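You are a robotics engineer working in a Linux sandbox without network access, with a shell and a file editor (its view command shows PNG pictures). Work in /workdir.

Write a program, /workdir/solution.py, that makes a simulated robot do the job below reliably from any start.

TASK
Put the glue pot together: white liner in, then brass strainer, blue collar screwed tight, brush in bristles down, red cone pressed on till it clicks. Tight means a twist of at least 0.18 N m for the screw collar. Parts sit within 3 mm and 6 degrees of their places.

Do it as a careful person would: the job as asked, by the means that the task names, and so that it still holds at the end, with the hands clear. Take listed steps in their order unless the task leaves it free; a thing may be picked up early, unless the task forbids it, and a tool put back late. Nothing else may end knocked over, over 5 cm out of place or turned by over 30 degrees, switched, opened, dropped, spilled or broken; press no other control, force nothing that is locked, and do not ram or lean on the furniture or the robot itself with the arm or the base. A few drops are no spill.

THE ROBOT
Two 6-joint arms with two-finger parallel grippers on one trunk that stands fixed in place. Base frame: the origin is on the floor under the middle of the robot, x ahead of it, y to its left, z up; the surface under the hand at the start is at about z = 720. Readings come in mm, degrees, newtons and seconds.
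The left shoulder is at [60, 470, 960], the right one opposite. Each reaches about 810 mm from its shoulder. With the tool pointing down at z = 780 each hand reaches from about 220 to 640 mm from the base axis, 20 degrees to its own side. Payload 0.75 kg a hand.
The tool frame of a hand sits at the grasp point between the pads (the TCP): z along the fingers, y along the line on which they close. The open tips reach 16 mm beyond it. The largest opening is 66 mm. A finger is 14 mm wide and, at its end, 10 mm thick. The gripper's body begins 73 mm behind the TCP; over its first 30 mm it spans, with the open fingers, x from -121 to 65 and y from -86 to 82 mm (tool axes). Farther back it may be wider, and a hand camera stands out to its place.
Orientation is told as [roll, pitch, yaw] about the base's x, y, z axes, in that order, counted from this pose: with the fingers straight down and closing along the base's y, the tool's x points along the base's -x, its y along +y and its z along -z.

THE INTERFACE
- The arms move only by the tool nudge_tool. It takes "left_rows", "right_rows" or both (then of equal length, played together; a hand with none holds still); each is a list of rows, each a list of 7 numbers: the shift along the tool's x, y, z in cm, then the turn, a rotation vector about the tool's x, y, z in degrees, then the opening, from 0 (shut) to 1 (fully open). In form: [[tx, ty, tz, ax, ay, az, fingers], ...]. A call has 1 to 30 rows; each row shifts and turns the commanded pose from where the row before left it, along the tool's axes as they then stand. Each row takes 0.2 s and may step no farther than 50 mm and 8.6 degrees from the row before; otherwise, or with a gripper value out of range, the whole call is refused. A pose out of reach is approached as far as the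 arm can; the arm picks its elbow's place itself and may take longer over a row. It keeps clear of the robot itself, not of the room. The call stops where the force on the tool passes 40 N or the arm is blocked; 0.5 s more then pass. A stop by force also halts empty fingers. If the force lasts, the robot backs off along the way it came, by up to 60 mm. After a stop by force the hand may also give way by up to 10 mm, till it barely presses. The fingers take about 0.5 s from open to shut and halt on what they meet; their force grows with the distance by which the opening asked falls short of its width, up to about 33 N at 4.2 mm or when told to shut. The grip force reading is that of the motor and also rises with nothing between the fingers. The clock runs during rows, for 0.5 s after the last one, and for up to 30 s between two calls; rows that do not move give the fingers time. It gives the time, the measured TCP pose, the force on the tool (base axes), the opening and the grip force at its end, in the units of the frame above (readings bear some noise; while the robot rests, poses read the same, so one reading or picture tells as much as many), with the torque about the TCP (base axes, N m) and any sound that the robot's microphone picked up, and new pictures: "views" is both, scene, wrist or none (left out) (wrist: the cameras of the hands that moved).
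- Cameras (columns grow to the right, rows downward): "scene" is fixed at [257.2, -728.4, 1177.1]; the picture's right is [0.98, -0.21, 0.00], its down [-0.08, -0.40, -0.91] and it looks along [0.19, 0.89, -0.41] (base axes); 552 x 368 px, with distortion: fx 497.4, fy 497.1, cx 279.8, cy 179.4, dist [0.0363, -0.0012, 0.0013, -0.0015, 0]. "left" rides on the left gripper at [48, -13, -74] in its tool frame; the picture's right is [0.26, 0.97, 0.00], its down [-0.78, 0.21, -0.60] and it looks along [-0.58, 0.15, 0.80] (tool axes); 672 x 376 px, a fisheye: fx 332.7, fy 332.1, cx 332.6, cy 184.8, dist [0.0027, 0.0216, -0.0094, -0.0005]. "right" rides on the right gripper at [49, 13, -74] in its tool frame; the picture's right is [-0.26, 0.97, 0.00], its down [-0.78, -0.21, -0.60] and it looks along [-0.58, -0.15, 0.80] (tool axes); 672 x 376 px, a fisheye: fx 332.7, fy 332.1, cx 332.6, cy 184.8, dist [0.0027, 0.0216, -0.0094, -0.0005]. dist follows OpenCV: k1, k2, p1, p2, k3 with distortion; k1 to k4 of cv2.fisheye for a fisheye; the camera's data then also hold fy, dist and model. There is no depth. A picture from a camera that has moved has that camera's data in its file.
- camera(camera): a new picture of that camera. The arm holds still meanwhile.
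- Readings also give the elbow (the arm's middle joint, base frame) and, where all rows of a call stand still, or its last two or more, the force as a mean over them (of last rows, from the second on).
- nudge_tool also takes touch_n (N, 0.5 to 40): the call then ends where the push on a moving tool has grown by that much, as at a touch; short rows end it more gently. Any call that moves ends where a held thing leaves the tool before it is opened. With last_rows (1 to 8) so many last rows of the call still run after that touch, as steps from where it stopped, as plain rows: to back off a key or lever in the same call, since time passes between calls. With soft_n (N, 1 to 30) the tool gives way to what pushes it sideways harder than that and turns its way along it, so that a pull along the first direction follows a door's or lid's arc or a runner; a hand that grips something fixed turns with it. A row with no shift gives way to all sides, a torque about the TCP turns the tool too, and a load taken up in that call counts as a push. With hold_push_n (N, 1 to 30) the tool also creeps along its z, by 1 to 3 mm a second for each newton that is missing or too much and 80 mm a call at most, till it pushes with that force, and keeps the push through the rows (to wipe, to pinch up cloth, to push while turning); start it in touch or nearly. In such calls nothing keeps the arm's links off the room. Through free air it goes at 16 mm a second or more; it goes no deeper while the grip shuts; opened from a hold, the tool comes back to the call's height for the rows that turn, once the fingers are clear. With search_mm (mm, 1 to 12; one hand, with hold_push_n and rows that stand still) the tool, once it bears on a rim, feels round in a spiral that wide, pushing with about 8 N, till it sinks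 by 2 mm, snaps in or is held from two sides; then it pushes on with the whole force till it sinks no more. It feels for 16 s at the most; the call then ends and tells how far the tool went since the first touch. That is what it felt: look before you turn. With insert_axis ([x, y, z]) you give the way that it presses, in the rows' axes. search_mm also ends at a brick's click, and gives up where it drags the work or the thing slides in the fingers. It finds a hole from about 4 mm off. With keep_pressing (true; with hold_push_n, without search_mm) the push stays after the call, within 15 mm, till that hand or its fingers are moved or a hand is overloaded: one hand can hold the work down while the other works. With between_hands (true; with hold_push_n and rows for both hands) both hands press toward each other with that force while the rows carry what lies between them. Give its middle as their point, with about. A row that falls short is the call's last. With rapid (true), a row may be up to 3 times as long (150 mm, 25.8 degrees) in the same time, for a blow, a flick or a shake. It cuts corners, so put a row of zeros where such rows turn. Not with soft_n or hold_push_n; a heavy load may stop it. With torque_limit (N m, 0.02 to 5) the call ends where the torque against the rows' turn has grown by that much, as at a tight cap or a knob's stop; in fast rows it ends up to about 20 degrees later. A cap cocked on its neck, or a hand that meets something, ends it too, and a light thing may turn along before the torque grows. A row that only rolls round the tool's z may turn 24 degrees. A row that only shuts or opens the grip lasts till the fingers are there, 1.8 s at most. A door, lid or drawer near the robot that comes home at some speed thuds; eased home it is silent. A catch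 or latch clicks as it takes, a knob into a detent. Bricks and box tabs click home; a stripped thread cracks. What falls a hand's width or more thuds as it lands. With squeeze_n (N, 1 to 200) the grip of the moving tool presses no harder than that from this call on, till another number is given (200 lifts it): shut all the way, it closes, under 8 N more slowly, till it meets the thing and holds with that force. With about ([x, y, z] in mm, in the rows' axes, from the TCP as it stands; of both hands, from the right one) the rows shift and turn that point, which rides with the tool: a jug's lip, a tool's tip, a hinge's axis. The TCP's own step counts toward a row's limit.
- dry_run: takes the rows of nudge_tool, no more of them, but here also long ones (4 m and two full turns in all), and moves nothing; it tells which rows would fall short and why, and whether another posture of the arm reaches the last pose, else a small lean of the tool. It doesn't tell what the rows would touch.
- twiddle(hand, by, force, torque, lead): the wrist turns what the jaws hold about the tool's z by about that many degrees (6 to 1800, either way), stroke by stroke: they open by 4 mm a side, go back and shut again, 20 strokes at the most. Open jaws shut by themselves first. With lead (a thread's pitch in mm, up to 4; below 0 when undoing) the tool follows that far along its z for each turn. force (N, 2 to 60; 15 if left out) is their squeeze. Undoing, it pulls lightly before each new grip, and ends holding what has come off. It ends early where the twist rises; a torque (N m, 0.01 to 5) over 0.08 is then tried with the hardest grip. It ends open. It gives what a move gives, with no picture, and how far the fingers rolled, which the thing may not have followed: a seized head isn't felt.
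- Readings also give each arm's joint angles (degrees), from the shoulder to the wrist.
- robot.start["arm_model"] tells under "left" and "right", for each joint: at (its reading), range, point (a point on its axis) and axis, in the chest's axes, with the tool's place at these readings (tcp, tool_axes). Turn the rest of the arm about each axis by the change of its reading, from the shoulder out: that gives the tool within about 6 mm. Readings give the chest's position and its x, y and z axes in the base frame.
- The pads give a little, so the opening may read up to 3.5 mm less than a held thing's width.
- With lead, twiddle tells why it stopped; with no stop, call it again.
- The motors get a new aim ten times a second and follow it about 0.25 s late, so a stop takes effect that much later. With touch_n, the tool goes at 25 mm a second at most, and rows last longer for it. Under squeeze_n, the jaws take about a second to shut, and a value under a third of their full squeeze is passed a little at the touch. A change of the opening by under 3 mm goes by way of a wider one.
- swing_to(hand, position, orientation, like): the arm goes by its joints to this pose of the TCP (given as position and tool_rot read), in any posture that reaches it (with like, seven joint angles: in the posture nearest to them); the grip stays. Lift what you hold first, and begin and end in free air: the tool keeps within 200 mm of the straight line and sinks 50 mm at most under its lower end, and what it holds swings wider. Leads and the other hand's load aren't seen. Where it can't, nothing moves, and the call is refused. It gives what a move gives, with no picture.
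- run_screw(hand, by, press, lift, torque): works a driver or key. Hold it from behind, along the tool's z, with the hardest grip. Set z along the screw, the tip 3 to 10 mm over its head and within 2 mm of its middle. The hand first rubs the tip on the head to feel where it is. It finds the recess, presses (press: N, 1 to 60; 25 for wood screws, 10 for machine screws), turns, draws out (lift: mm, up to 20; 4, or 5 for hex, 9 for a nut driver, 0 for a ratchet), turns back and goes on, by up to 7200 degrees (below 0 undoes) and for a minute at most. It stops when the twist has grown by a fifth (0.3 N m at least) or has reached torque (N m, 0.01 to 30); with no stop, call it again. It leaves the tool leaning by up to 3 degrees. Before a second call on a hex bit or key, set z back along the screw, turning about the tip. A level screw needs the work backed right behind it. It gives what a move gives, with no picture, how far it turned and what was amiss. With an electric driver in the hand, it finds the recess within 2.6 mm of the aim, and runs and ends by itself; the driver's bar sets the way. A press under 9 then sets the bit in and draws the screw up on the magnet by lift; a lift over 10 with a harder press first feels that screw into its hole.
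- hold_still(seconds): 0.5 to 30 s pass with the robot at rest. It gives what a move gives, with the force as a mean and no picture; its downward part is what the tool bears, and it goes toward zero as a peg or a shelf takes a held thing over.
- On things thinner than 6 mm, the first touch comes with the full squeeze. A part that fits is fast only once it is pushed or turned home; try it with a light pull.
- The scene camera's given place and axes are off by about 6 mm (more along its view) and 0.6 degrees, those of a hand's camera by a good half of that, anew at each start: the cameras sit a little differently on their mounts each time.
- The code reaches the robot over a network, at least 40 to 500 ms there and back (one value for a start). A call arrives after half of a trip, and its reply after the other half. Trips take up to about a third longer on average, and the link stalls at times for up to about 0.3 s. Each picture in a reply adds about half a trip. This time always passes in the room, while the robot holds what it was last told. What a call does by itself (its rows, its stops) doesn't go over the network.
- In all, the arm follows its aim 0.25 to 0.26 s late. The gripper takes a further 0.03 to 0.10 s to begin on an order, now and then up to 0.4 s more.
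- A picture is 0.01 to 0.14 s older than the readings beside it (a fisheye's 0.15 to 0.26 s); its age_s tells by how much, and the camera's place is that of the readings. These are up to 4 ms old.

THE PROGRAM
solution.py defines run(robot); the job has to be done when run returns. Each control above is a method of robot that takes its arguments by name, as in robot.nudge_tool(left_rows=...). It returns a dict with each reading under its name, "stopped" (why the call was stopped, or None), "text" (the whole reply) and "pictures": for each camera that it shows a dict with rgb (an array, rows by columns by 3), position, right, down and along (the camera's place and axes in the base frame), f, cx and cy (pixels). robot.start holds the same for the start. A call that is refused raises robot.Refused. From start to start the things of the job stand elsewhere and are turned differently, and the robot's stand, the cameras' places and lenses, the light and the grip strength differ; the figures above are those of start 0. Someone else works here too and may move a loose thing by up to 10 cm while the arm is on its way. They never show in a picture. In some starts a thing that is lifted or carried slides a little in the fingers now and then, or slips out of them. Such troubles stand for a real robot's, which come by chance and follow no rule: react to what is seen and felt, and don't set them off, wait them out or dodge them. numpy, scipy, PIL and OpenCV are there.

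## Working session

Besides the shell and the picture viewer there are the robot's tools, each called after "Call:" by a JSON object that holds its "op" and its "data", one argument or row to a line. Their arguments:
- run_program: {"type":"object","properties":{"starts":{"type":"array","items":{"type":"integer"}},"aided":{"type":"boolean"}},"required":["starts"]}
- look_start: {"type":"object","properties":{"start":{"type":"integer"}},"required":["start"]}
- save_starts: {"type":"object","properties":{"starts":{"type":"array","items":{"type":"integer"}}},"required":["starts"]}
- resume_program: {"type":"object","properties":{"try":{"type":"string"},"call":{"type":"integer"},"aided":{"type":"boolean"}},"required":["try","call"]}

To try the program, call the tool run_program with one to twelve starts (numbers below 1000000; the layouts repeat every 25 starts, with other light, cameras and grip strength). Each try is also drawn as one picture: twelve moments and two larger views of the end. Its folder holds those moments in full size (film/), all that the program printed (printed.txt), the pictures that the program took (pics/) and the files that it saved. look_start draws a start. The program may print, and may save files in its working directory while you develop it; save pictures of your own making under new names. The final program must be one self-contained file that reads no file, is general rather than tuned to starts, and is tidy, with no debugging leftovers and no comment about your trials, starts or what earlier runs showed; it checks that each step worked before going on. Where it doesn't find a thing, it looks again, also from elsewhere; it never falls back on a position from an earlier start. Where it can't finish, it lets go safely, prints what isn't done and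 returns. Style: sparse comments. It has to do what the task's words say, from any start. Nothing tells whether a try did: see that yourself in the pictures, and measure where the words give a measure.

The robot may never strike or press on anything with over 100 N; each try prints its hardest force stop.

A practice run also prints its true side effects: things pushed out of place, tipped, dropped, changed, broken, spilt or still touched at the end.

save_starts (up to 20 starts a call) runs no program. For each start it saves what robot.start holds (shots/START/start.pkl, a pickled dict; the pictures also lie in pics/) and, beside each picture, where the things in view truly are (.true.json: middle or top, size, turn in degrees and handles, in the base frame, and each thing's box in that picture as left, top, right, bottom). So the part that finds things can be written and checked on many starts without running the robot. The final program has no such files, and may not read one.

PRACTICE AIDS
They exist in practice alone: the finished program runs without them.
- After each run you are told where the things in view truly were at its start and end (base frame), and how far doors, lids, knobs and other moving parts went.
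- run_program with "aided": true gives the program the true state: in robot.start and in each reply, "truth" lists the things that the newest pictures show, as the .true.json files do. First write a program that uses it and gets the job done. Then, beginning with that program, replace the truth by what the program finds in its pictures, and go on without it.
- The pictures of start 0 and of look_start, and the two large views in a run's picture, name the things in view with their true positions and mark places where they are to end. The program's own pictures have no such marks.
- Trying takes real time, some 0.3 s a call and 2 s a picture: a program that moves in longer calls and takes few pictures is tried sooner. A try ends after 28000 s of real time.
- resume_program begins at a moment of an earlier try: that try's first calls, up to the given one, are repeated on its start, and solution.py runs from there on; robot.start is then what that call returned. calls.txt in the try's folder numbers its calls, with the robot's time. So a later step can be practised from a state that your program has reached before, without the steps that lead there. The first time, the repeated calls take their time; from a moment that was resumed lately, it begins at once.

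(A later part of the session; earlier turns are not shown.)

Call:
{"op": "run_program", "data": {
  "starts": [100,101,102,103,104,105,106,107,108,109,110,111],
  "aided": true
}}

```text
start 100: the program ran to its end; ended at 507 s after 172 calls; force stops 0; side effects: none; picture: runs/038_start100/film.png
truly, at the start (base frame, mm): glue pot middle [457.0, -91.0, 759.0], turned -86.0 degrees; liner middle [526.0, 185.0, 755.0], turned -6.0 degrees; strainer middle [539.0, 60.0, 755.0], turned -27.0 degrees; pot brush middle [414.0, 47.0, 777.0], turned 87.0 degrees; screw collar middle [444.0, -239.0, 740.0], turned 71.0 degrees; cone cap middle [533.0, -221.0, 748.0], turned 46.0 degrees; brush holder middle [592.0, -60.0, 749.0], turned -90.0 degrees; temperature dial middle [682.0, 433.0, 831.0], turned to 0.0 degrees (shut -45.0, open 45.0)
truly, at the end (base frame, mm): glue pot middle [457.0, -91.0, 759.0], turned -86.0 degrees; screw collar middle [457.0, -91.0, 810.0], turned 73.0 degrees; cone cap middle [457.0, -91.0, 849.0], turned 57.0 degrees; heater switch middle [682.0, 376.0, 831.0], turned to -45.0 degrees (shut -45.0, open 45.0); belt speed dial middle [682.0, 319.0, 831.0], turned to -45.0 degrees (shut -45.0, open 45.0); temperature dial middle [682.0, 433.0, 831.0], turned to 0.0 degrees (shut -45.0, open 45.0); belt switch middle [682.0, 262.0, 831.0], turned to -45.0 degrees (shut -45.0, open 45.0); gluer switch middle [682.0, 205.0, 831.0], turned to -45.0 degrees (shut -45.0, open 45.0)
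truly, parts that move: temperature dial turns from -45 (shut) to 45 (open) degrees: 0 at the start, 0 to 0 on the way, 0 at the end; belt speed dial turns from -45 (shut) to 45 (open) degrees: -45 at the start, -45 to -45 on the way, -45 at the end; belt switch turns from -45 (shut) to 45 (open) degrees: -45 at the start, -45 to -45 on the way, -45 at the end; heater switch turns from -45 (shut) to 45 (open) degrees: -45 at the start, -45 to -45 on the way, -45 at the end; gluer switch turns from -45 (shut) to 45 (open) degrees: -45 at the start, -45 to -45 on the way, -45 at the end
The glue pot is put together.
real 820 cpu 102 calls 172

start 101: the program ran to its end; ended at 616 s after 189 calls; force stops 0; side effects: none; picture: runs/038_start101/film.png
truly, at the start (base frame, mm): glue pot middle [359.0, 35.0, 759.0], turned -81.0 degrees; liner middle [495.0, 143.0, 755.0], turned -8.0 degrees; strainer middle [436.0, 223.0, 755.0], turned -126.0 degrees; pot brush middle [329.0, -109.0, 777.0], turned -15.0 degrees; screw collar middle [492.0, -49.0, 740.0], turned -70.0 degrees; cone cap middle [403.0, -137.0, 748.0], turned -76.0 degrees; brush holder middle [492.0, 40.0, 749.0], turned -90.0 degrees; gluer switch middle [582.0, 305.0, 831.0], turned to -45.0 degrees (shut -45.0, open 45.0); belt switch middle [582.0, 362.0, 831.0], turned to -45.0 degrees (shut -45.0, open 45.0)
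truly, at the end (base frame, mm): glue pot middle [360.0, 34.0, 759.0], turned -81.0 degrees; screw collar middle [360.0, 34.0, 810.0], turned -55.0 degrees; cone cap middle [360.0, 34.0, 849.0], turned -66.0 degrees; belt switch middle [582.0, 362.0, 831.0], turned to -45.0 degrees (shut -45.0, open 45.0); belt speed dial middle [582.0, 419.0, 831.0], turned to -45.0 degrees (shut -45.0, open 45.0); gluer switch middle [582.0, 305.0, 831.0], turned to -45.0 degrees (shut -45.0, open 45.0); heater switch middle [582.0, 476.0, 831.0], turned to -45.0 degrees (shut -45.0, open 45.0); temperature dial middle [582.0, 533.0, 831.0], turned to 0.0 degrees (shut -45.0, open 45.0); brush holder middle [492.0, 40.0, 749.0], turned -90.0 degrees; size 41 right insole middle [751.0, -363.0, 754.0]
truly, parts that move: gluer switch turns from -45 (shut) to 45 (open) degrees: -45 at the start, -45 to -45 on the way, -45 at the end; belt switch turns from -45 (shut) to 45 (open) degrees: -45 at the start, -45 to -45 on the way, -45 at the end; belt speed dial turns from -45 (shut) to 45 (open) degrees: -45 at the start, -45 to -45 on the way, -45 at the end; heater switch turns from -45 (shut) to 45 (open) degrees: -45 at the start, -45 to -45 on the way, -45 at the end; temperature dial turns from -45 (shut) to 45 (open) degrees: 0 at the start, 0 to 0 on the way, 0 at the end
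The glue pot is put together.
real 887 cpu 109 calls 189

start 102: the program ran to its end; ended at 525 s after 170 calls; force stops 0; side effects: none; picture: runs/038_start102/film.png
truly, at the start (base frame, mm): glue pot middle [405.0, 96.0, 759.0], turned -83.0 degrees; liner middle [423.0, 252.0, 755.0], turned -162.0 degrees; strainer middle [554.0, 238.0, 755.0], turned 107.0 degrees; pot brush middle [557.0, -102.0, 777.0], turned 17.0 degrees; screw collar middle [464.0, -112.0, 740.0], turned 29.0 degrees; cone cap middle [456.0, -12.0, 748.0], turned 99.0 degrees; gluer switch middle [632.0, 355.0, 831.0], turned to -45.0 degrees (shut -45.0, open 45.0); belt switch middle [632.0, 412.0, 831.0], turned to -45.0 degrees (shut -45.0, open 45.0); belt speed dial middle [632.0, 469.0, 831.0], turned to -45.0 degrees (shut -45.0, open 45.0); brush holder middle [542.0, 90.0, 749.0], turned -90.0 degrees
truly, at the end (base frame, mm): glue pot middle [406.0, 95.0, 759.0], turned -83.0 degrees; screw collar middle [406.0, 95.0, 810.0], turned 67.0 degrees; cone cap middle [406.0, 95.0, 849.0], turned 82.0 degrees; belt switch middle [632.0, 412.0, 831.0], turned to -45.0 degrees (shut -45.0, open 45.0); gluer switch middle [632.0, 355.0, 831.0], turned to -45.0 degrees (shut -45.0, open 45.0); belt speed dial middle [632.0, 469.0, 831.0], turned to -45.0 degrees (shut -45.0, open 45.0); heater switch middle [632.0, 526.0, 831.0], turned to -45.0 degrees (shut -45.0, open 45.0); temperature dial middle [632.0, 583.0, 831.0], turned to 0.0 degrees (shut -45.0, open 45.0); brush holder middle [542.0, 90.0, 749.0], turned -90.0 degrees
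truly, parts that move: gluer switch turns from -45 (shut) to 45 (open) degrees: -45 at the start, -45 to -45 on the way, -45 at the end; belt switch turns from -45 (shut) to 45 (open) degrees: -45 at the start, -45 to -45 on the way, -45 at the end; belt speed dial turns from -45 (shut) to 45 (open) degrees: -45 at the start, -45 to -45 on the way, -45 at the end; heater switch turns from -45 (shut) to 45 (open) degrees: -45 at the start, -45 to -45 on the way, -45 at the end; temperature dial turns from -45 (shut) to 45 (open) degrees: 0 at the start, 0 to 0 on the way, 0 at the end
The glue pot is put together.
real 831 cpu 102 calls 170

start 103: the program ran to its end; ended at 564 s after 190 calls; force stops 0; side effects: none; picture: runs/038_start103/film.png
truly, at the start (base frame, mm): glue pot middle [439.0, 89.0, 759.0], turned -92.0 degrees; liner middle [553.0, 174.0, 755.0], turned 32.0 degrees; strainer middle [445.0, 262.0, 755.0], turned 71.0 degrees; pot brush middle [545.0, -3.0, 777.0], turned 176.0 degrees; screw collar middle [407.0, -29.0, 740.0], turned -132.0 degrees; cone cap middle [506.0, -96.0, 748.0], turned -58.0 degrees; gluer switch middle [682.0, 355.0, 831.0], turned to -45.0 degrees (shut -45.0, open 45.0); belt switch middle [682.0, 412.0, 831.0], turned to -45.0 degrees (shut -45.0, open 45.0); brush holder middle [592.0, 90.0, 749.0], turned -90.0 degrees; belt speed dial middle [682.0, 469.0, 831.0], turned to -45.0 degrees (shut -45.0, open 45.0); heater switch middle [682.0, 526.0, 831.0], turned to -45.0 degrees (shut -45.0, open 45.0)
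truly, at the end (base frame, mm): glue pot middle [442.0, 88.0, 759.0], turned -94.0 degrees; screw collar middle [442.0, 88.0, 810.0], turned -154.0 degrees; cone cap middle [442.0, 88.0, 849.0], turned 11.0 degrees; belt switch middle [682.0, 412.0, 831.0], turned to -45.0 degrees (shut -45.0, open 45.0); gluer switch middle [682.0, 355.0, 831.0], turned to -45.0 degrees (shut -45.0, open 45.0); belt speed dial middle [682.0, 469.0, 831.0], turned to -45.0 degrees (shut -45.0, open 45.0); heater switch middle [682.0, 526.0, 831.0], turned to -45.0 degrees (shut -45.0, open 45.0); temperature dial middle [682.0, 583.0, 831.0], turned to 0.0 degrees (shut -45.0, open 45.0)
truly, parts that move: gluer switch turns from -45 (shut) to 45 (open) degrees: -45 at the start, -45 to -45 on the way, -45 at the end; belt switch turns from -45 (shut) to 45 (open) degrees: -45 at the start, -45 to -45 on the way, -45 at the end; belt speed dial turns from -45 (shut) to 45 (open) degrees: -45 at the start, -45 to -45 on the way, -45 at the end; heater switch turns from -45 (shut) to 45 (open) degrees: -45 at the start, -45 to -45 on the way, -45 at the end; temperature dial turns from -45 (shut) to 45 (open) degrees: 0 at the start, 0 to 0 on the way, 0 at the end
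With the collar: the collar has moved.
The glue pot is put together.
real 849 cpu 109 calls 190

start 104: the program ran to its end; ended at 598 s after 194 calls; force stops 0; side effects: none; picture: runs/038_start104/film.png
truly, at the start (base frame, mm): glue pot middle [454.0, 47.0, 759.0], turned -94.0 degrees; liner middle [462.0, 161.0, 755.0], turned -113.0 degrees; strainer middle [596.0, 161.0, 755.0], turned -115.0 degrees; pot brush middle [517.0, -145.0, 777.0], turned 45.0 degrees; screw collar middle [435.0, -138.0, 740.0], turned 122.0 degrees; cone cap middle [585.0, -34.0, 748.0], turned -73.0 degrees; brush holder middle [592.0, 40.0, 749.0], turned -90.0 degrees
truly, at the end (base frame, mm): glue pot middle [455.0, 47.0, 759.0], turned -95.0 degrees; screw collar middle [455.0, 47.0, 810.0], turned 78.0 degrees; cone cap middle [455.0, 47.0, 849.0], turned -62.0 degrees; belt switch middle [682.0, 362.0, 831.0], turned to -45.0 degrees (shut -45.0, open 45.0); belt speed dial middle [682.0, 419.0, 831.0], turned to -45.0 degrees (shut -45.0, open 45.0); gluer switch middle [682.0, 305.0, 831.0], turned to -45.0 degrees (shut -45.0, open 45.0); heater switch middle [682.0, 476.0, 831.0], turned to -45.0 degrees (shut -45.0, open 45.0); temperature dial middle [682.0, 533.0, 831.0], turned to 0.0 degrees (shut -45.0, open 45.0)
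truly, parts that move: gluer switch turns from -45 (shut) to 45 (open) degrees: -45 at the start, -45 to -45 on the way, -45 at the end; belt switch turns from -45 (shut) to 45 (open) degrees: -45 at the start, -45 to -45 on the way, -45 at the end; belt speed dial turns from -45 (shut) to 45 (open) degrees: -45 at the start, -45 to -45 on the way, -45 at the end; heater switch turns from -45 (shut) to 45 (open) degrees: -45 at the start, -45 to -45 on the way, -45 at the end; temperature dial turns from -45 (shut) to 45 (open) degrees: 0 at the start, 0 to 0 on the way, 0 at the end
With the collar: the collar has moved.
The glue pot is put together.
real 886 cpu 114 calls 194

start 105: the program ran to its end; ended at 713 s after 204 calls; force stops 0; side effects: none; picture: runs/038_start105/film.png
truly, at the start (base frame, mm): glue pot middle [508.0, 117.0, 759.0], turned 162.0 degrees; liner middle [341.0, 175.0, 755.0], turned -153.0 degrees; strainer middle [356.0, -169.0, 755.0], turned 49.0 degrees; pot brush middle [429.0, -87.0, 777.0], turned -6.0 degrees; screw collar middle [341.0, 34.0, 740.0], turned 172.0 degrees; cone cap middle [317.0, -47.0, 748.0], turned 164.0 degrees; gluer switch middle [582.0, 255.0, 831.0], turned to -45.0 degrees (shut -45.0, open 45.0); brush holder middle [492.0, -10.0, 749.0], turned -90.0 degrees; belt switch middle [582.0, 312.0, 831.0], turned to -45.0 degrees (shut -45.0, open 45.0); belt speed dial middle [582.0, 369.0, 831.0], turned to -45.0 degrees (shut -45.0, open 45.0); heater switch middle [582.0, 426.0, 831.0], turned to -45.0 degrees (shut -45.0, open 45.0); temperature dial middle [582.0, 483.0, 831.0], turned to 0.0 degrees (shut -45.0, open 45.0)
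truly, at the end (base frame, mm): glue pot middle [510.0, 116.0, 759.0], turned 162.0 degrees; screw collar middle [510.0, 116.0, 810.0], turned -30.0 degrees; cone cap middle [510.0, 116.0, 849.0], turned -176.0 degrees; heater switch middle [582.0, 426.0, 831.0], turned to -45.0 degrees (shut -45.0, open 45.0); belt speed dial middle [582.0, 369.0, 831.0], turned to -45.0 degrees (shut -45.0, open 45.0); temperature dial middle [582.0, 483.0, 831.0], turned to 0.0 degrees (shut -45.0, open 45.0); belt switch middle [582.0, 312.0, 831.0], turned to -45.0 degrees (shut -45.0, open 45.0); gluer switch middle [582.0, 255.0, 831.0], turned to -45.0 degrees (shut -45.0, open 45.0)
truly, parts that move: gluer switch turns from -45 (shut) to 45 (open) degrees: -45 at the start, -45 to -45 on the way, -45 at the end; belt switch turns from -45 (shut) to 45 (open) degrees: -45 at the start, -45 to -45 on the way, -45 at the end; belt speed dial turns from -45 (shut) to 45 (open) degrees: -45 at the start, -45 to -45 on the way, -45 at the end; heater switch turns from -45 (shut) to 45 (open) degrees: -45 at the start, -45 to -45 on the way, -45 at the end; temperature dial turns from -45 (shut) to 45 (open) degrees: 0 at the start, 0 to 0 on the way, 0 at the end; glue roller turns from 0 (shut) to 360 (open) degrees: 0 at the start, 0 to 0 on the way, 0 at the end; pressure roller turns from 0 (shut) to 360 (open) degrees: 0 at the start, 0 to 0 on the way, 0 at the end
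With the strainer: stopped in row 12 (left hand): the held thing left the tool; the commanded pose is now the measured one.
The glue pot is put together.
real 1037 cpu 162 calls 204

start 106: the program ran to its end; ended at 652 s after 200 calls; force stops 0; side effects: none; picture: runs/038_start106/film.png
truly, at the start (base frame, mm): glue pot middle [403.0, 88.0, 759.0], turned -106.0 degrees; liner middle [422.0, 307.0, 755.0], turned -93.0 degrees; strainer middle [536.0, 210.0, 755.0], turned -38.0 degrees; pot brush middle [553.0, 15.0, 777.0], turned -25.0 degrees; screw collar middle [445.0, -53.0, 740.0], turned 86.0 degrees; cone cap middle [482.0, -151.0, 748.0], turned -166.0 degrees; gluer switch middle [632.0, 355.0, 831.0], turned to -45.0 degrees (shut -45.0, open 45.0); belt switch middle [632.0, 412.0, 831.0], turned to -45.0 degrees (shut -45.0, open 45.0); brush holder middle [542.0, 90.0, 749.0], turned -90.0 degrees; belt speed dial middle [632.0, 469.0, 831.0], turned to -45.0 degrees (shut -45.0, open 45.0); heater switch middle [632.0, 526.0, 831.0], turned to -45.0 degrees (shut -45.0, open 45.0)
truly, at the end (base frame, mm): glue pot middle [404.0, 88.0, 759.0], turned -106.0 degrees; screw collar middle [404.0, 88.0, 810.0], turned 77.0 degrees; cone cap middle [404.0, 88.0, 849.0], turned 136.0 degrees; belt switch middle [632.0, 412.0, 831.0], turned to -45.0 degrees (shut -45.0, open 45.0); gluer switch middle [632.0, 355.0, 831.0], turned to -45.0 degrees (shut -45.0, open 45.0); belt speed dial middle [632.0, 469.0, 831.0], turned to -45.0 degrees (shut -45.0, open 45.0); heater switch middle [632.0, 526.0, 831.0], turned to -45.0 degrees (shut -45.0, open 45.0); temperature dial middle [632.0, 583.0, 831.0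], turned to 0.0 degrees (shut -45.0, open 45.0); brush holder middle [542.0, 90.0, 749.0], turned -90.0 degrees
truly, parts that move: gluer switch turns from -45 (shut) to 45 (open) degrees: -45 at the start, -45 to -45 on the way, -45 at the end; belt switch turns from -45 (shut) to 45 (open) degrees: -45 at the start, -45 to -45 on the way, -45 at the end; belt speed dial turns from -45 (shut) to 45 (open) degrees: -45 at the start, -45 to -45 on the way, -45 at the end; heater switch turns from -45 (shut) to 45 (open) degrees: -45 at the start, -45 to -45 on the way, -45 at the end; temperature dial turns from -45 (shut) to 45 (open) degrees: 0 at the start, 0 to 0 on the way, 0 at the end
With the strainer: the strainer does not show in the hand.
The glue pot is put together.
real 1000 cpu 189 calls 200

start 107: the program ran to its end; ended at 0 s after 0 calls; force stops 0; side effects: none; picture: runs/038_start107/film.png
truly, at the start (base frame, mm): glue pot middle [420.0, 196.0, 759.0], turned -17.0 degrees; liner middle [550.0, 284.0, 755.0], turned 135.0 degrees; strainer middle [471.0, 42.0, 755.0], turned -49.0 degrees; pot brush middle [534.0, -60.0, 777.0], turned 150.0 degrees; screw collar middle [402.0, -106.0, 740.0], turned 15.0 degrees; cone cap middle [391.0, 2.0, 748.0], turned 55.0 degrees; gluer switch middle [632.0, 405.0, 831.0], turned to -45.0 degrees (shut -45.0, open 45.0); belt switch middle [632.0, 462.0, 831.0], turned to -45.0 degrees (shut -45.0, open 45.0); brush holder middle [542.0, 140.0, 749.0], turned -90.0 degrees; belt speed dial middle [632.0, 519.0, 831.0], turned to -45.0 degrees (shut -45.0, open 45.0); heater switch middle [632.0, 576.0, 831.0], turned to -45.0 degrees (shut -45.0, open 45.0); temperature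 dial middle [632.0, 633.0, 831.0], turned to 0.0 degrees (shut -45.0, open 45.0)
truly, at the end (base frame, mm): glue pot middle [420.0, 196.0, 759.0], turned -17.0 degrees; liner middle [550.0, 284.0, 755.0], turned 135.0 degrees; strainer middle [471.0, 42.0, 755.0], turned -49.0 degrees; pot brush middle [534.0, -60.0, 777.0], turned 150.0 degrees; screw collar middle [402.0, -106.0, 740.0], turned 15.0 degrees; cone cap middle [391.0, 2.0, 748.0], turned 55.0 degrees; gluer switch middle [632.0, 405.0, 831.0], turned to -45.0 degrees (shut -45.0, open 45.0); belt switch middle [632.0, 462.0, 831.0], turned to -45.0 degrees (shut -45.0, open 45.0); brush holder middle [542.0, 140.0, 749.0], turned -90.0 degrees; belt speed dial middle [632.0, 519.0, 831.0], turned to -45.0 degrees (shut -45.0, open 45.0); heater switch middle [632.0, 576.0, 831.0], turned to -45.0 degrees (shut -45.0, open 45.0); temperature dial middle [632.0, 633.0, 831.0], turned to 0.0 degrees (shut -45.0, open 45.0)
truly, parts that move: gluer switch turns from -45 (shut) to 45 (open) degrees: -45 at the start, -45 to -45 on the way, -45 at the end; belt switch turns from -45 (shut) to 45 (open) degrees: -45 at the start, -45 to -45 on the way, -45 at the end; belt speed dial turns from -45 (shut) to 45 (open) degrees: -45 at the start, -45 to -45 on the way, -45 at the end; heater switch turns from -45 (shut) to 45 (open) degrees: -45 at the start, -45 to -45 on the way, -45 at the end; temperature dial turns from -45 (shut) to 45 (open) degrees: 0 at the start, 0 to 0 on the way, 0 at the end
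Traceback (most recent call last):
  File "solution.py", line 1969, in run
    globals().get('_experiment', _run)(spy)
    ~~~~~~~~~~~~~~~~~~~~~~~~~~~~~~~~~~^^^^^
  File "solution.py", line 1841, in run
    job.survey()
    ~~~~~~~~~~^^
  File "solution.py", line 1406, in survey
    world.absorb([scene, *(self.start[hand] for hand in HANDS)])
    ~~~~~~~~~~~~^^^^^^^^^^^^^^^^^^^^^^^^^^^^^^^^^^^^^^^^^^^^^^^^
  File "solution.py", line 1923, in g
    out = f(self, *a, **k)
  File "solution.py", line 1018, in absorb
    sighting, carrier = self.locate(view, name, name in wanted), self.carrier(name)
                        ~~~~~~~~~~~^^^^^^^^^^^^^^^^^^^^^^^^^^^^
  File "solution.py", line 943, in locate
    found += [] if name in self.upset else self.search(view, name, False)
                                           ~~~~~~~~~~~^^^^^^^^^^^^^^^^^^^
  File "solution.py", line 903, in search
    for place, frame in product(places(True), (np.eye(3), DOWN)[:1 + fallen]):
                                ~~~~~~^^^^^^
  File "solution.py", line 898, in places
    return candidates(view, name, height, upright, self.chart)
  File "solution.py", line 559, in candidates
    score[usable] = ((view.sample(tint, on) * view.inside(on, 0)).mean(1)
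                      ~~~~~~~~~~~^^^^^^^^^^
  File "solution.py", line 359, in sample
    return cv2.remap(image, pixels.astype(np.float32), None, cv2.INTER_LINEAR, borderMode=cv2.BORDER_REPLICATE)
           ~~~~~~~~~^^^^^^^^^^^^^^^^^^^^^^^^^^^^^^^^^^^^^^^^^^^^^^^^^^^^^^^^^^^^^^^^^^^^^^^^^^^^^^^^^^^^^^^^^^^
cv2.error: OpenCV(4.12.0) /io/opencv/modules/imgproc/src/imgwarp.cpp:1713: error: (-215:Assertion failed) dst.cols < SHRT_MAX && dst.rows < SHRT_MAX && src.cols < SHRT_MAX && src.rows < SHRT_MAX in function 'remap'


real 6 cpu 4 calls 0

start 108: the program ran to its end; ended at 642 s after 201 calls; force stops 0; side effects: none; picture: runs/038_start108/film.png
truly, at the start (base frame, mm): glue pot middle [486.0, -71.0, 759.0], turned -2.0 degrees; liner middle [488.0, 180.0, 755.0], turned 74.0 degrees; strainer middle [581.0, 76.0, 755.0], turned 62.0 degrees; pot brush middle [498.0, 108.0, 777.0], turned 3.0 degrees; screw collar middle [502.0, -270.0, 740.0], turned 59.0 degrees; cone cap middle [613.0, -88.0, 748.0], turned -78.0 degrees; brush holder middle [592.0, -10.0, 749.0], turned -90.0 degrees; gluer switch middle [682.0, 255.0, 831.0], turned to -45.0 degrees (shut -45.0, open 45.0); belt switch middle [682.0, 312.0, 831.0], turned to -45.0 degrees (shut -45.0, open 45.0)
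truly, at the end (base frame, mm): glue pot middle [487.0, -66.0, 759.0], turned -7.0 degrees; screw collar middle [487.0, -66.0, 810.0], turned 66.0 degrees; cone cap middle [487.0, -66.0, 849.0], turned -66.0 degrees; belt speed dial middle [682.0, 369.0, 831.0], turned to -45.0 degrees (shut -45.0, open 45.0); heater switch middle [682.0, 426.0, 831.0], turned to -45.0 degrees (shut -45.0, open 45.0); belt switch middle [682.0, 312.0, 831.0], turned to -45.0 degrees (shut -45.0, open 45.0); temperature dial middle [682.0, 483.0, 831.0], turned to 0.0 degrees (shut -45.0, open 45.0); gluer switch middle [682.0, 255.0, 831.0], turned to -45.0 degrees (shut -45.0, open 45.0)
truly, parts that move: gluer switch turns from -45 (shut) to 45 (open) degrees: -45 at the start, -45 to -45 on the way, -45 at the end; belt switch turns from -45 (shut) to 45 (open) degrees: -45 at the start, -45 to -45 on the way, -45 at the end; heater switch turns from -45 (shut) to 45 (open) degrees: -45 at the start, -45 to -45 on the way, -45 at the end; temperature dial turns from -45 (shut) to 45 (open) degrees: 0 at the start, 0 to 0 on the way, 0 at the end; belt speed dial turns from -45 (shut) to 45 (open) degrees: -45 at the start, -45 to -45 on the way, -45 at the end
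The glue pot is put together.
real 913 cpu 114 calls 201

start 109: the program ran to its end; ended at 588 s after 208 calls; force stops 0; side effects: none; picture: runs/038_start109/film.png
truly, at the start (base frame, mm): glue pot middle [504.0, 66.0, 759.0], turned -106.0 degrees; liner middle [639.0, 135.0, 755.0], turned 29.0 degrees; strainer middle [595.0, 219.0, 755.0], turned -155.0 degrees; pot brush middle [471.0, 268.0, 777.0], turned -166.0 degrees; screw collar middle [496.0, -144.0, 740.0], turned 108.0 degrees; cone cap middle [619.0, -107.0, 748.0], turned -1.0 degrees; gluer switch middle [732.0, 305.0, 831.0], turned to -45.0 degrees (shut -45.0, open 45.0); belt switch middle [732.0, 362.0, 831.0], turned to -45.0 degrees (shut -45.0, open 45.0); belt speed dial middle [732.0, 419.0, 831.0], turned to -45.0 degrees (shut -45.0, open 45.0); heater switch middle [732.0, 476.0, 831.0], turned to -45.0 degrees (shut -45.0, open 45.0); brush holder middle [642.0, 40.0, 749.0], turned -90.0 degrees
truly, at the end (base frame, mm): glue pot middle [482.0, 83.0, 759.0], turned -108.0 degrees; screw collar middle [482.0, 83.0, 810.0], turned 28.0 degrees; cone cap middle [482.0, 83.0, 849.0], turned 37.0 degrees; belt switch middle [732.0, 362.0, 831.0], turned to -45.0 degrees (shut -45.0, open 45.0); belt speed dial middle [732.0, 419.0, 831.0], turned to -45.0 degrees (shut -45.0, open 45.0); gluer switch middle [732.0, 305.0, 831.0], turned to -45.0 degrees (shut -45.0, open 45.0); heater switch middle [732.0, 476.0, 831.0], turned to -45.0 degrees (shut -45.0, open 45.0); temperature dial middle [732.0, 533.0, 831.0], turned to 0.0 degrees (shut -45.0, open 45.0)
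truly, parts that move: gluer switch turns from -45 (shut) to 45 (open) degrees: -45 at the start, -45 to -45 on the way, -45 at the end; belt switch turns from -45 (shut) to 45 (open) degrees: -45 at the start, -45 to -45 on the way, -45 at the end; belt speed dial turns from -45 (shut) to 45 (open) degrees: -45 at the start, -45 to -45 on the way, -45 at the end; heater switch turns from -45 (shut) to 45 (open) degrees: -45 at the start, -45 to -45 on the way, -45 at the end; temperature dial turns from -45 (shut) to 45 (open) degrees: 0 at the start, 0 to 0 on the way, 0 at the end
With the strainer: the strainer has moved.
The glue pot is put together.
real 893 cpu 106 calls 208

start 110: the program ran to its end; ended at 574 s after 186 calls; force stops 0; side effects: none; picture: runs/038_start110/film.png
truly, at the start (base frame, mm): glue pot middle [415.0, 55.0, 759.0], turned -2.0 degrees; liner middle [417.0, 226.0, 755.0], turned 117.0 degrees; strainer middle [521.0, 180.0, 755.0], turned 134.0 degrees; pot brush middle [554.0, -132.0, 777.0], turned 132.0 degrees; screw collar middle [446.0, -150.0, 740.0], turned -42.0 degrees; cone cap middle [386.0, -61.0, 748.0], turned 29.0 degrees; brush holder middle [542.0, 40.0, 749.0], turned -90.0 degrees; gluer switch middle [632.0, 305.0, 831.0], turned to -45.0 degrees (shut -45.0, open 45.0); belt switch middle [632.0, 362.0, 831.0], turned to -45.0 degrees (shut -45.0, open 45.0)
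truly, at the end (base frame, mm): glue pot middle [416.0, 53.0, 759.0], turned -2.0 degrees; screw collar middle [416.0, 53.0, 810.0], turned -71.0 degrees; cone cap middle [416.0, 53.0, 849.0], turned 1.0 degrees; belt switch middle [632.0, 362.0, 831.0], turned to -45.0 degrees (shut -45.0, open 45.0); belt speed dial middle [632.0, 419.0, 831.0], turned to -45.0 degrees (shut -45.0, open 45.0); gluer switch middle [632.0, 305.0, 831.0], turned to -45.0 degrees (shut -45.0, open 45.0); heater switch middle [632.0, 476.0, 831.0], turned to -45.0 degrees (shut -45.0, open 45.0); temperature dial middle [632.0, 533.0, 831.0], turned to 0.0 degrees (shut -45.0, open 45.0)
truly, parts that move: gluer switch turns from -45 (shut) to 45 (open) degrees: -45 at the start, -45 to -45 on the way, -45 at the end; belt switch turns from -45 (shut) to 45 (open) degrees: -45 at the start, -45 to -45 on the way, -45 at the end; belt speed dial turns from -45 (shut) to 45 (open) degrees: -45 at the start, -45 to -45 on the way, -45 at the end; heater switch turns from -45 (shut) to 45 (open) degrees: -45 at the start, -45 to -45 on the way, -45 at the end; temperature dial turns from -45 (shut) to 45 (open) degrees: 0 at the start, 0 to 0 on the way, 0 at the end; glue roller turns from 0 (shut) to 360 (open) degrees: 0 at the start, 0 to 0 on the way, 0 at the end
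The glue pot is put together.
real 868 cpu 106 calls 186

start 111: the program ran to its end; ended at 535 s after 177 calls; force stops 0; side effects: none; picture: runs/038_start111/film.png
truly, at the start (base frame, mm): glue pot middle [379.0, -77.0, 759.0], turned -100.0 degrees; liner middle [459.0, 164.0, 755.0], turned 119.0 degrees; strainer middle [453.0, 51.0, 755.0], turned 101.0 degrees; pot brush middle [503.0, -78.0, 785.0], turned 73.0 degrees; screw collar middle [384.0, -217.0, 740.0], turned -94.0 degrees; cone cap middle [506.0, -253.0, 748.0], turned 42.0 degrees; brush holder middle [498.0, -56.0, 749.0], turned -99.0 degrees; gluer switch middle [632.0, 205.0, 831.0], turned to -45.0 degrees (shut -45.0, open 45.0); belt switch middle [632.0, 262.0, 831.0], turned to -45.0 degrees (shut -45.0, open 45.0); belt speed dial middle [632.0, 319.0, 831.0], turned to -45.0 degrees (shut -45.0, open 45.0); heater switch middle [632.0, 376.0, 831.0], turned to -45.0 degrees (shut -45.0, open 45.0)
truly, at the end (base frame, mm): glue pot middle [379.0, -77.0, 759.0], turned -100.0 degrees; screw collar middle [379.0, -77.0, 810.0], turned -101.0 degrees; cone cap middle [379.0, -77.0, 849.0], turned 64.0 degrees; heater switch middle [632.0, 376.0, 831.0], turned to -45.0 degrees (shut -45.0, open 45.0); belt speed dial middle [632.0, 319.0, 831.0], turned to -45.0 degrees (shut -45.0, open 45.0); temperature dial middle [632.0, 433.0, 831.0], turned to 0.0 degrees (shut -45.0, open 45.0); belt switch middle [632.0, 262.0, 831.0], turned to -45.0 degrees (shut -45.0, open 45.0); gluer switch middle [632.0, 205.0, 831.0], turned to -45.0 degrees (shut -45.0, open 45.0); brush holder middle [498.0, -56.0, 749.0], turned -99.0 degrees
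truly, parts that move: gluer switch turns from -45 (shut) to 45 (open) degrees: -45 at the start, -45 to -45 on the way, -45 at the end; belt switch turns from -45 (shut) to 45 (open) degrees: -45 at the start, -45 to -45 on the way, -45 at the end; belt speed dial turns from -45 (shut) to 45 (open) degrees: -45 at the start, -45 to -45 on the way, -45 at the end; heater switch turns from -45 (shut) to 45 (open) degrees: -45 at the start, -45 to -45 on the way, -45 at the end; temperature dial turns from -45 (shut) to 45 (open) degrees: 0 at the start, 0 to 0 on the way, 0 at the end
The glue pot is put together.
real 850 cpu 114 calls 177
```

```bash
cd /workdir; ls; cat build.sh; wc -l src/*; grep -n "sample\|remap" src/*.py; python dev/sm.py 038
```

```text
__pycache__
bak
build.sh
dev
pics
runs
shots
solution.py
src
start0
#!/bin/bash
cd /workdir
cat src/[a-y]_*.py > solution.py
for f in "$@"; do cat dev/$f.py >> solution.py; done
python -m py_compile solution.py
  311 src/a_geo.py
  331 src/b_see.py
   59 src/c_arm.py
  336 src/d_world.py
  191 src/e_rig.py
  164 src/f_plan.py
  460 src/g_job.py
 1852 total
src/b_see.py:47:    def sample(image, pixels):
src/b_see.py:48:        return cv2.remap(image, pixels.astype(np.float32), None, cv2.INTER_LINEAR, borderMode=cv2.BORDER_REPLICATE)
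src/b_see.py:64:        values = sum(self.sample(image, line + k * along) for k in (-1.5, 0, 1.5)) / 3
src/b_see.py:101:        colours = self.sample(self.image, pixels[None])[0] if len(pixels) > 40 else self.image[::6, ::6].reshape(-1, 3)
src/b_see.py:185:        slope = sum(view.sample(view.slopes[k], pixels) * normals[:, k, None] for k in (0, 1))
src/b_see.py:188:            score += 0.3 * view.sample(view.tint(self.name), view.pixels(skin + shifts[:, None])).mean(1)
src/b_see.py:217:        self.colour = float(view.sample(view.tint(self.name), view.pixels(skin)[None]).mean()) if len(skin) > 3 else 0.5
src/b_see.py:248:    score[usable] = ((view.sample(tint, on) * view.inside(on, 0)).mean(1)
src/b_see.py:249:                     - (0.3 if name == "pot" else 0.8) * view.sample(tint, beside).mean(1))
src/b_see.py:275:            self.votes += view.sample(vote, pixels) * view.inside(pixels) * ~hidden.reshape(self.votes.shape)
src/b_see.py:314:            across = sum(view.sample(slopes[k], pixels) * normals[:, k] for k in (0, 1))
start100 173 strokes 4 Tz [0.1, 0.3, 0.47] F 19 search 0 uns 0 heard ['snap'] off {'strainer': (2, 0, 0)} ['push_home cone']
start101 190 strokes 4 Tz [0.37, 0.39, 0.43] F 18 search 1 uns 0 heard ['snap'] off {} []
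start102 171 strokes 4 Tz [0.3, 0.36, 0.41] F 17 search 0 uns 0 heard ['snap'] off {} []
start103 191 strokes 4 Tz [0.31, 0.39, 0.4] F 21 search 0 uns 0 heard ['snap'] off {} ['push_home cone', 'pick collarx2']
start104 195 strokes 4 Tz [0.31, 0.36, 0.43] F 19 search 0 uns 2 heard ['snap'] off {} ['push_home cone', 'pick collarx2']
start105 205 strokes 4 Tz [0.09, 0.36, 0.4] F 21 search 1 uns 0 heard ['thud', 'snap'] off {} ['find strainer', 'push_home cone', 'insert strainerx2', 'pick strainerx2']
start106 201 strokes 4 Tz [0.34, 0.39, 0.48] F 19 search 0 uns 0 heard ['snap'] off {} ['put_down strainer', 'find strainer', 'push_home cone', 'insert strainerx2', 'pick strainerx2']
start107 1 strokes 0 Tz [] F 1 search 0 uns 0 heard [] off {'liner': (157, -17, 0), 'strainer': (162, -26, 0), 'screw col': (303, -70, 0), 'pot brush': (280, -32, 0), 'cone cap': (196, -101, 0)} []
start108 202 strokes 4 Tz [0.1, 0.28, 0.5] F 19 search 0 uns 0 heard ['snap'] off {} ['push_home cone']
start109 209 strokes 4 Tz [0.24, 0.39, 0.47] F 23 search 1 uns 0 heard ['snap'] off {} ['slide_pot', 'push_home cone', 'pick strainerx2']
start110 187 strokes 4 Tz [0.12, 0.35, 0.44] F 20 search 0 uns 0 heard ['snap'] off {'pot brush': (2, 0, 0)} ['push_home cone']
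start111 178 strokes 4 Tz [0.23, 0.34, 0.4] F 17 search 0 uns 0 heard ['snap'] off {} []
```

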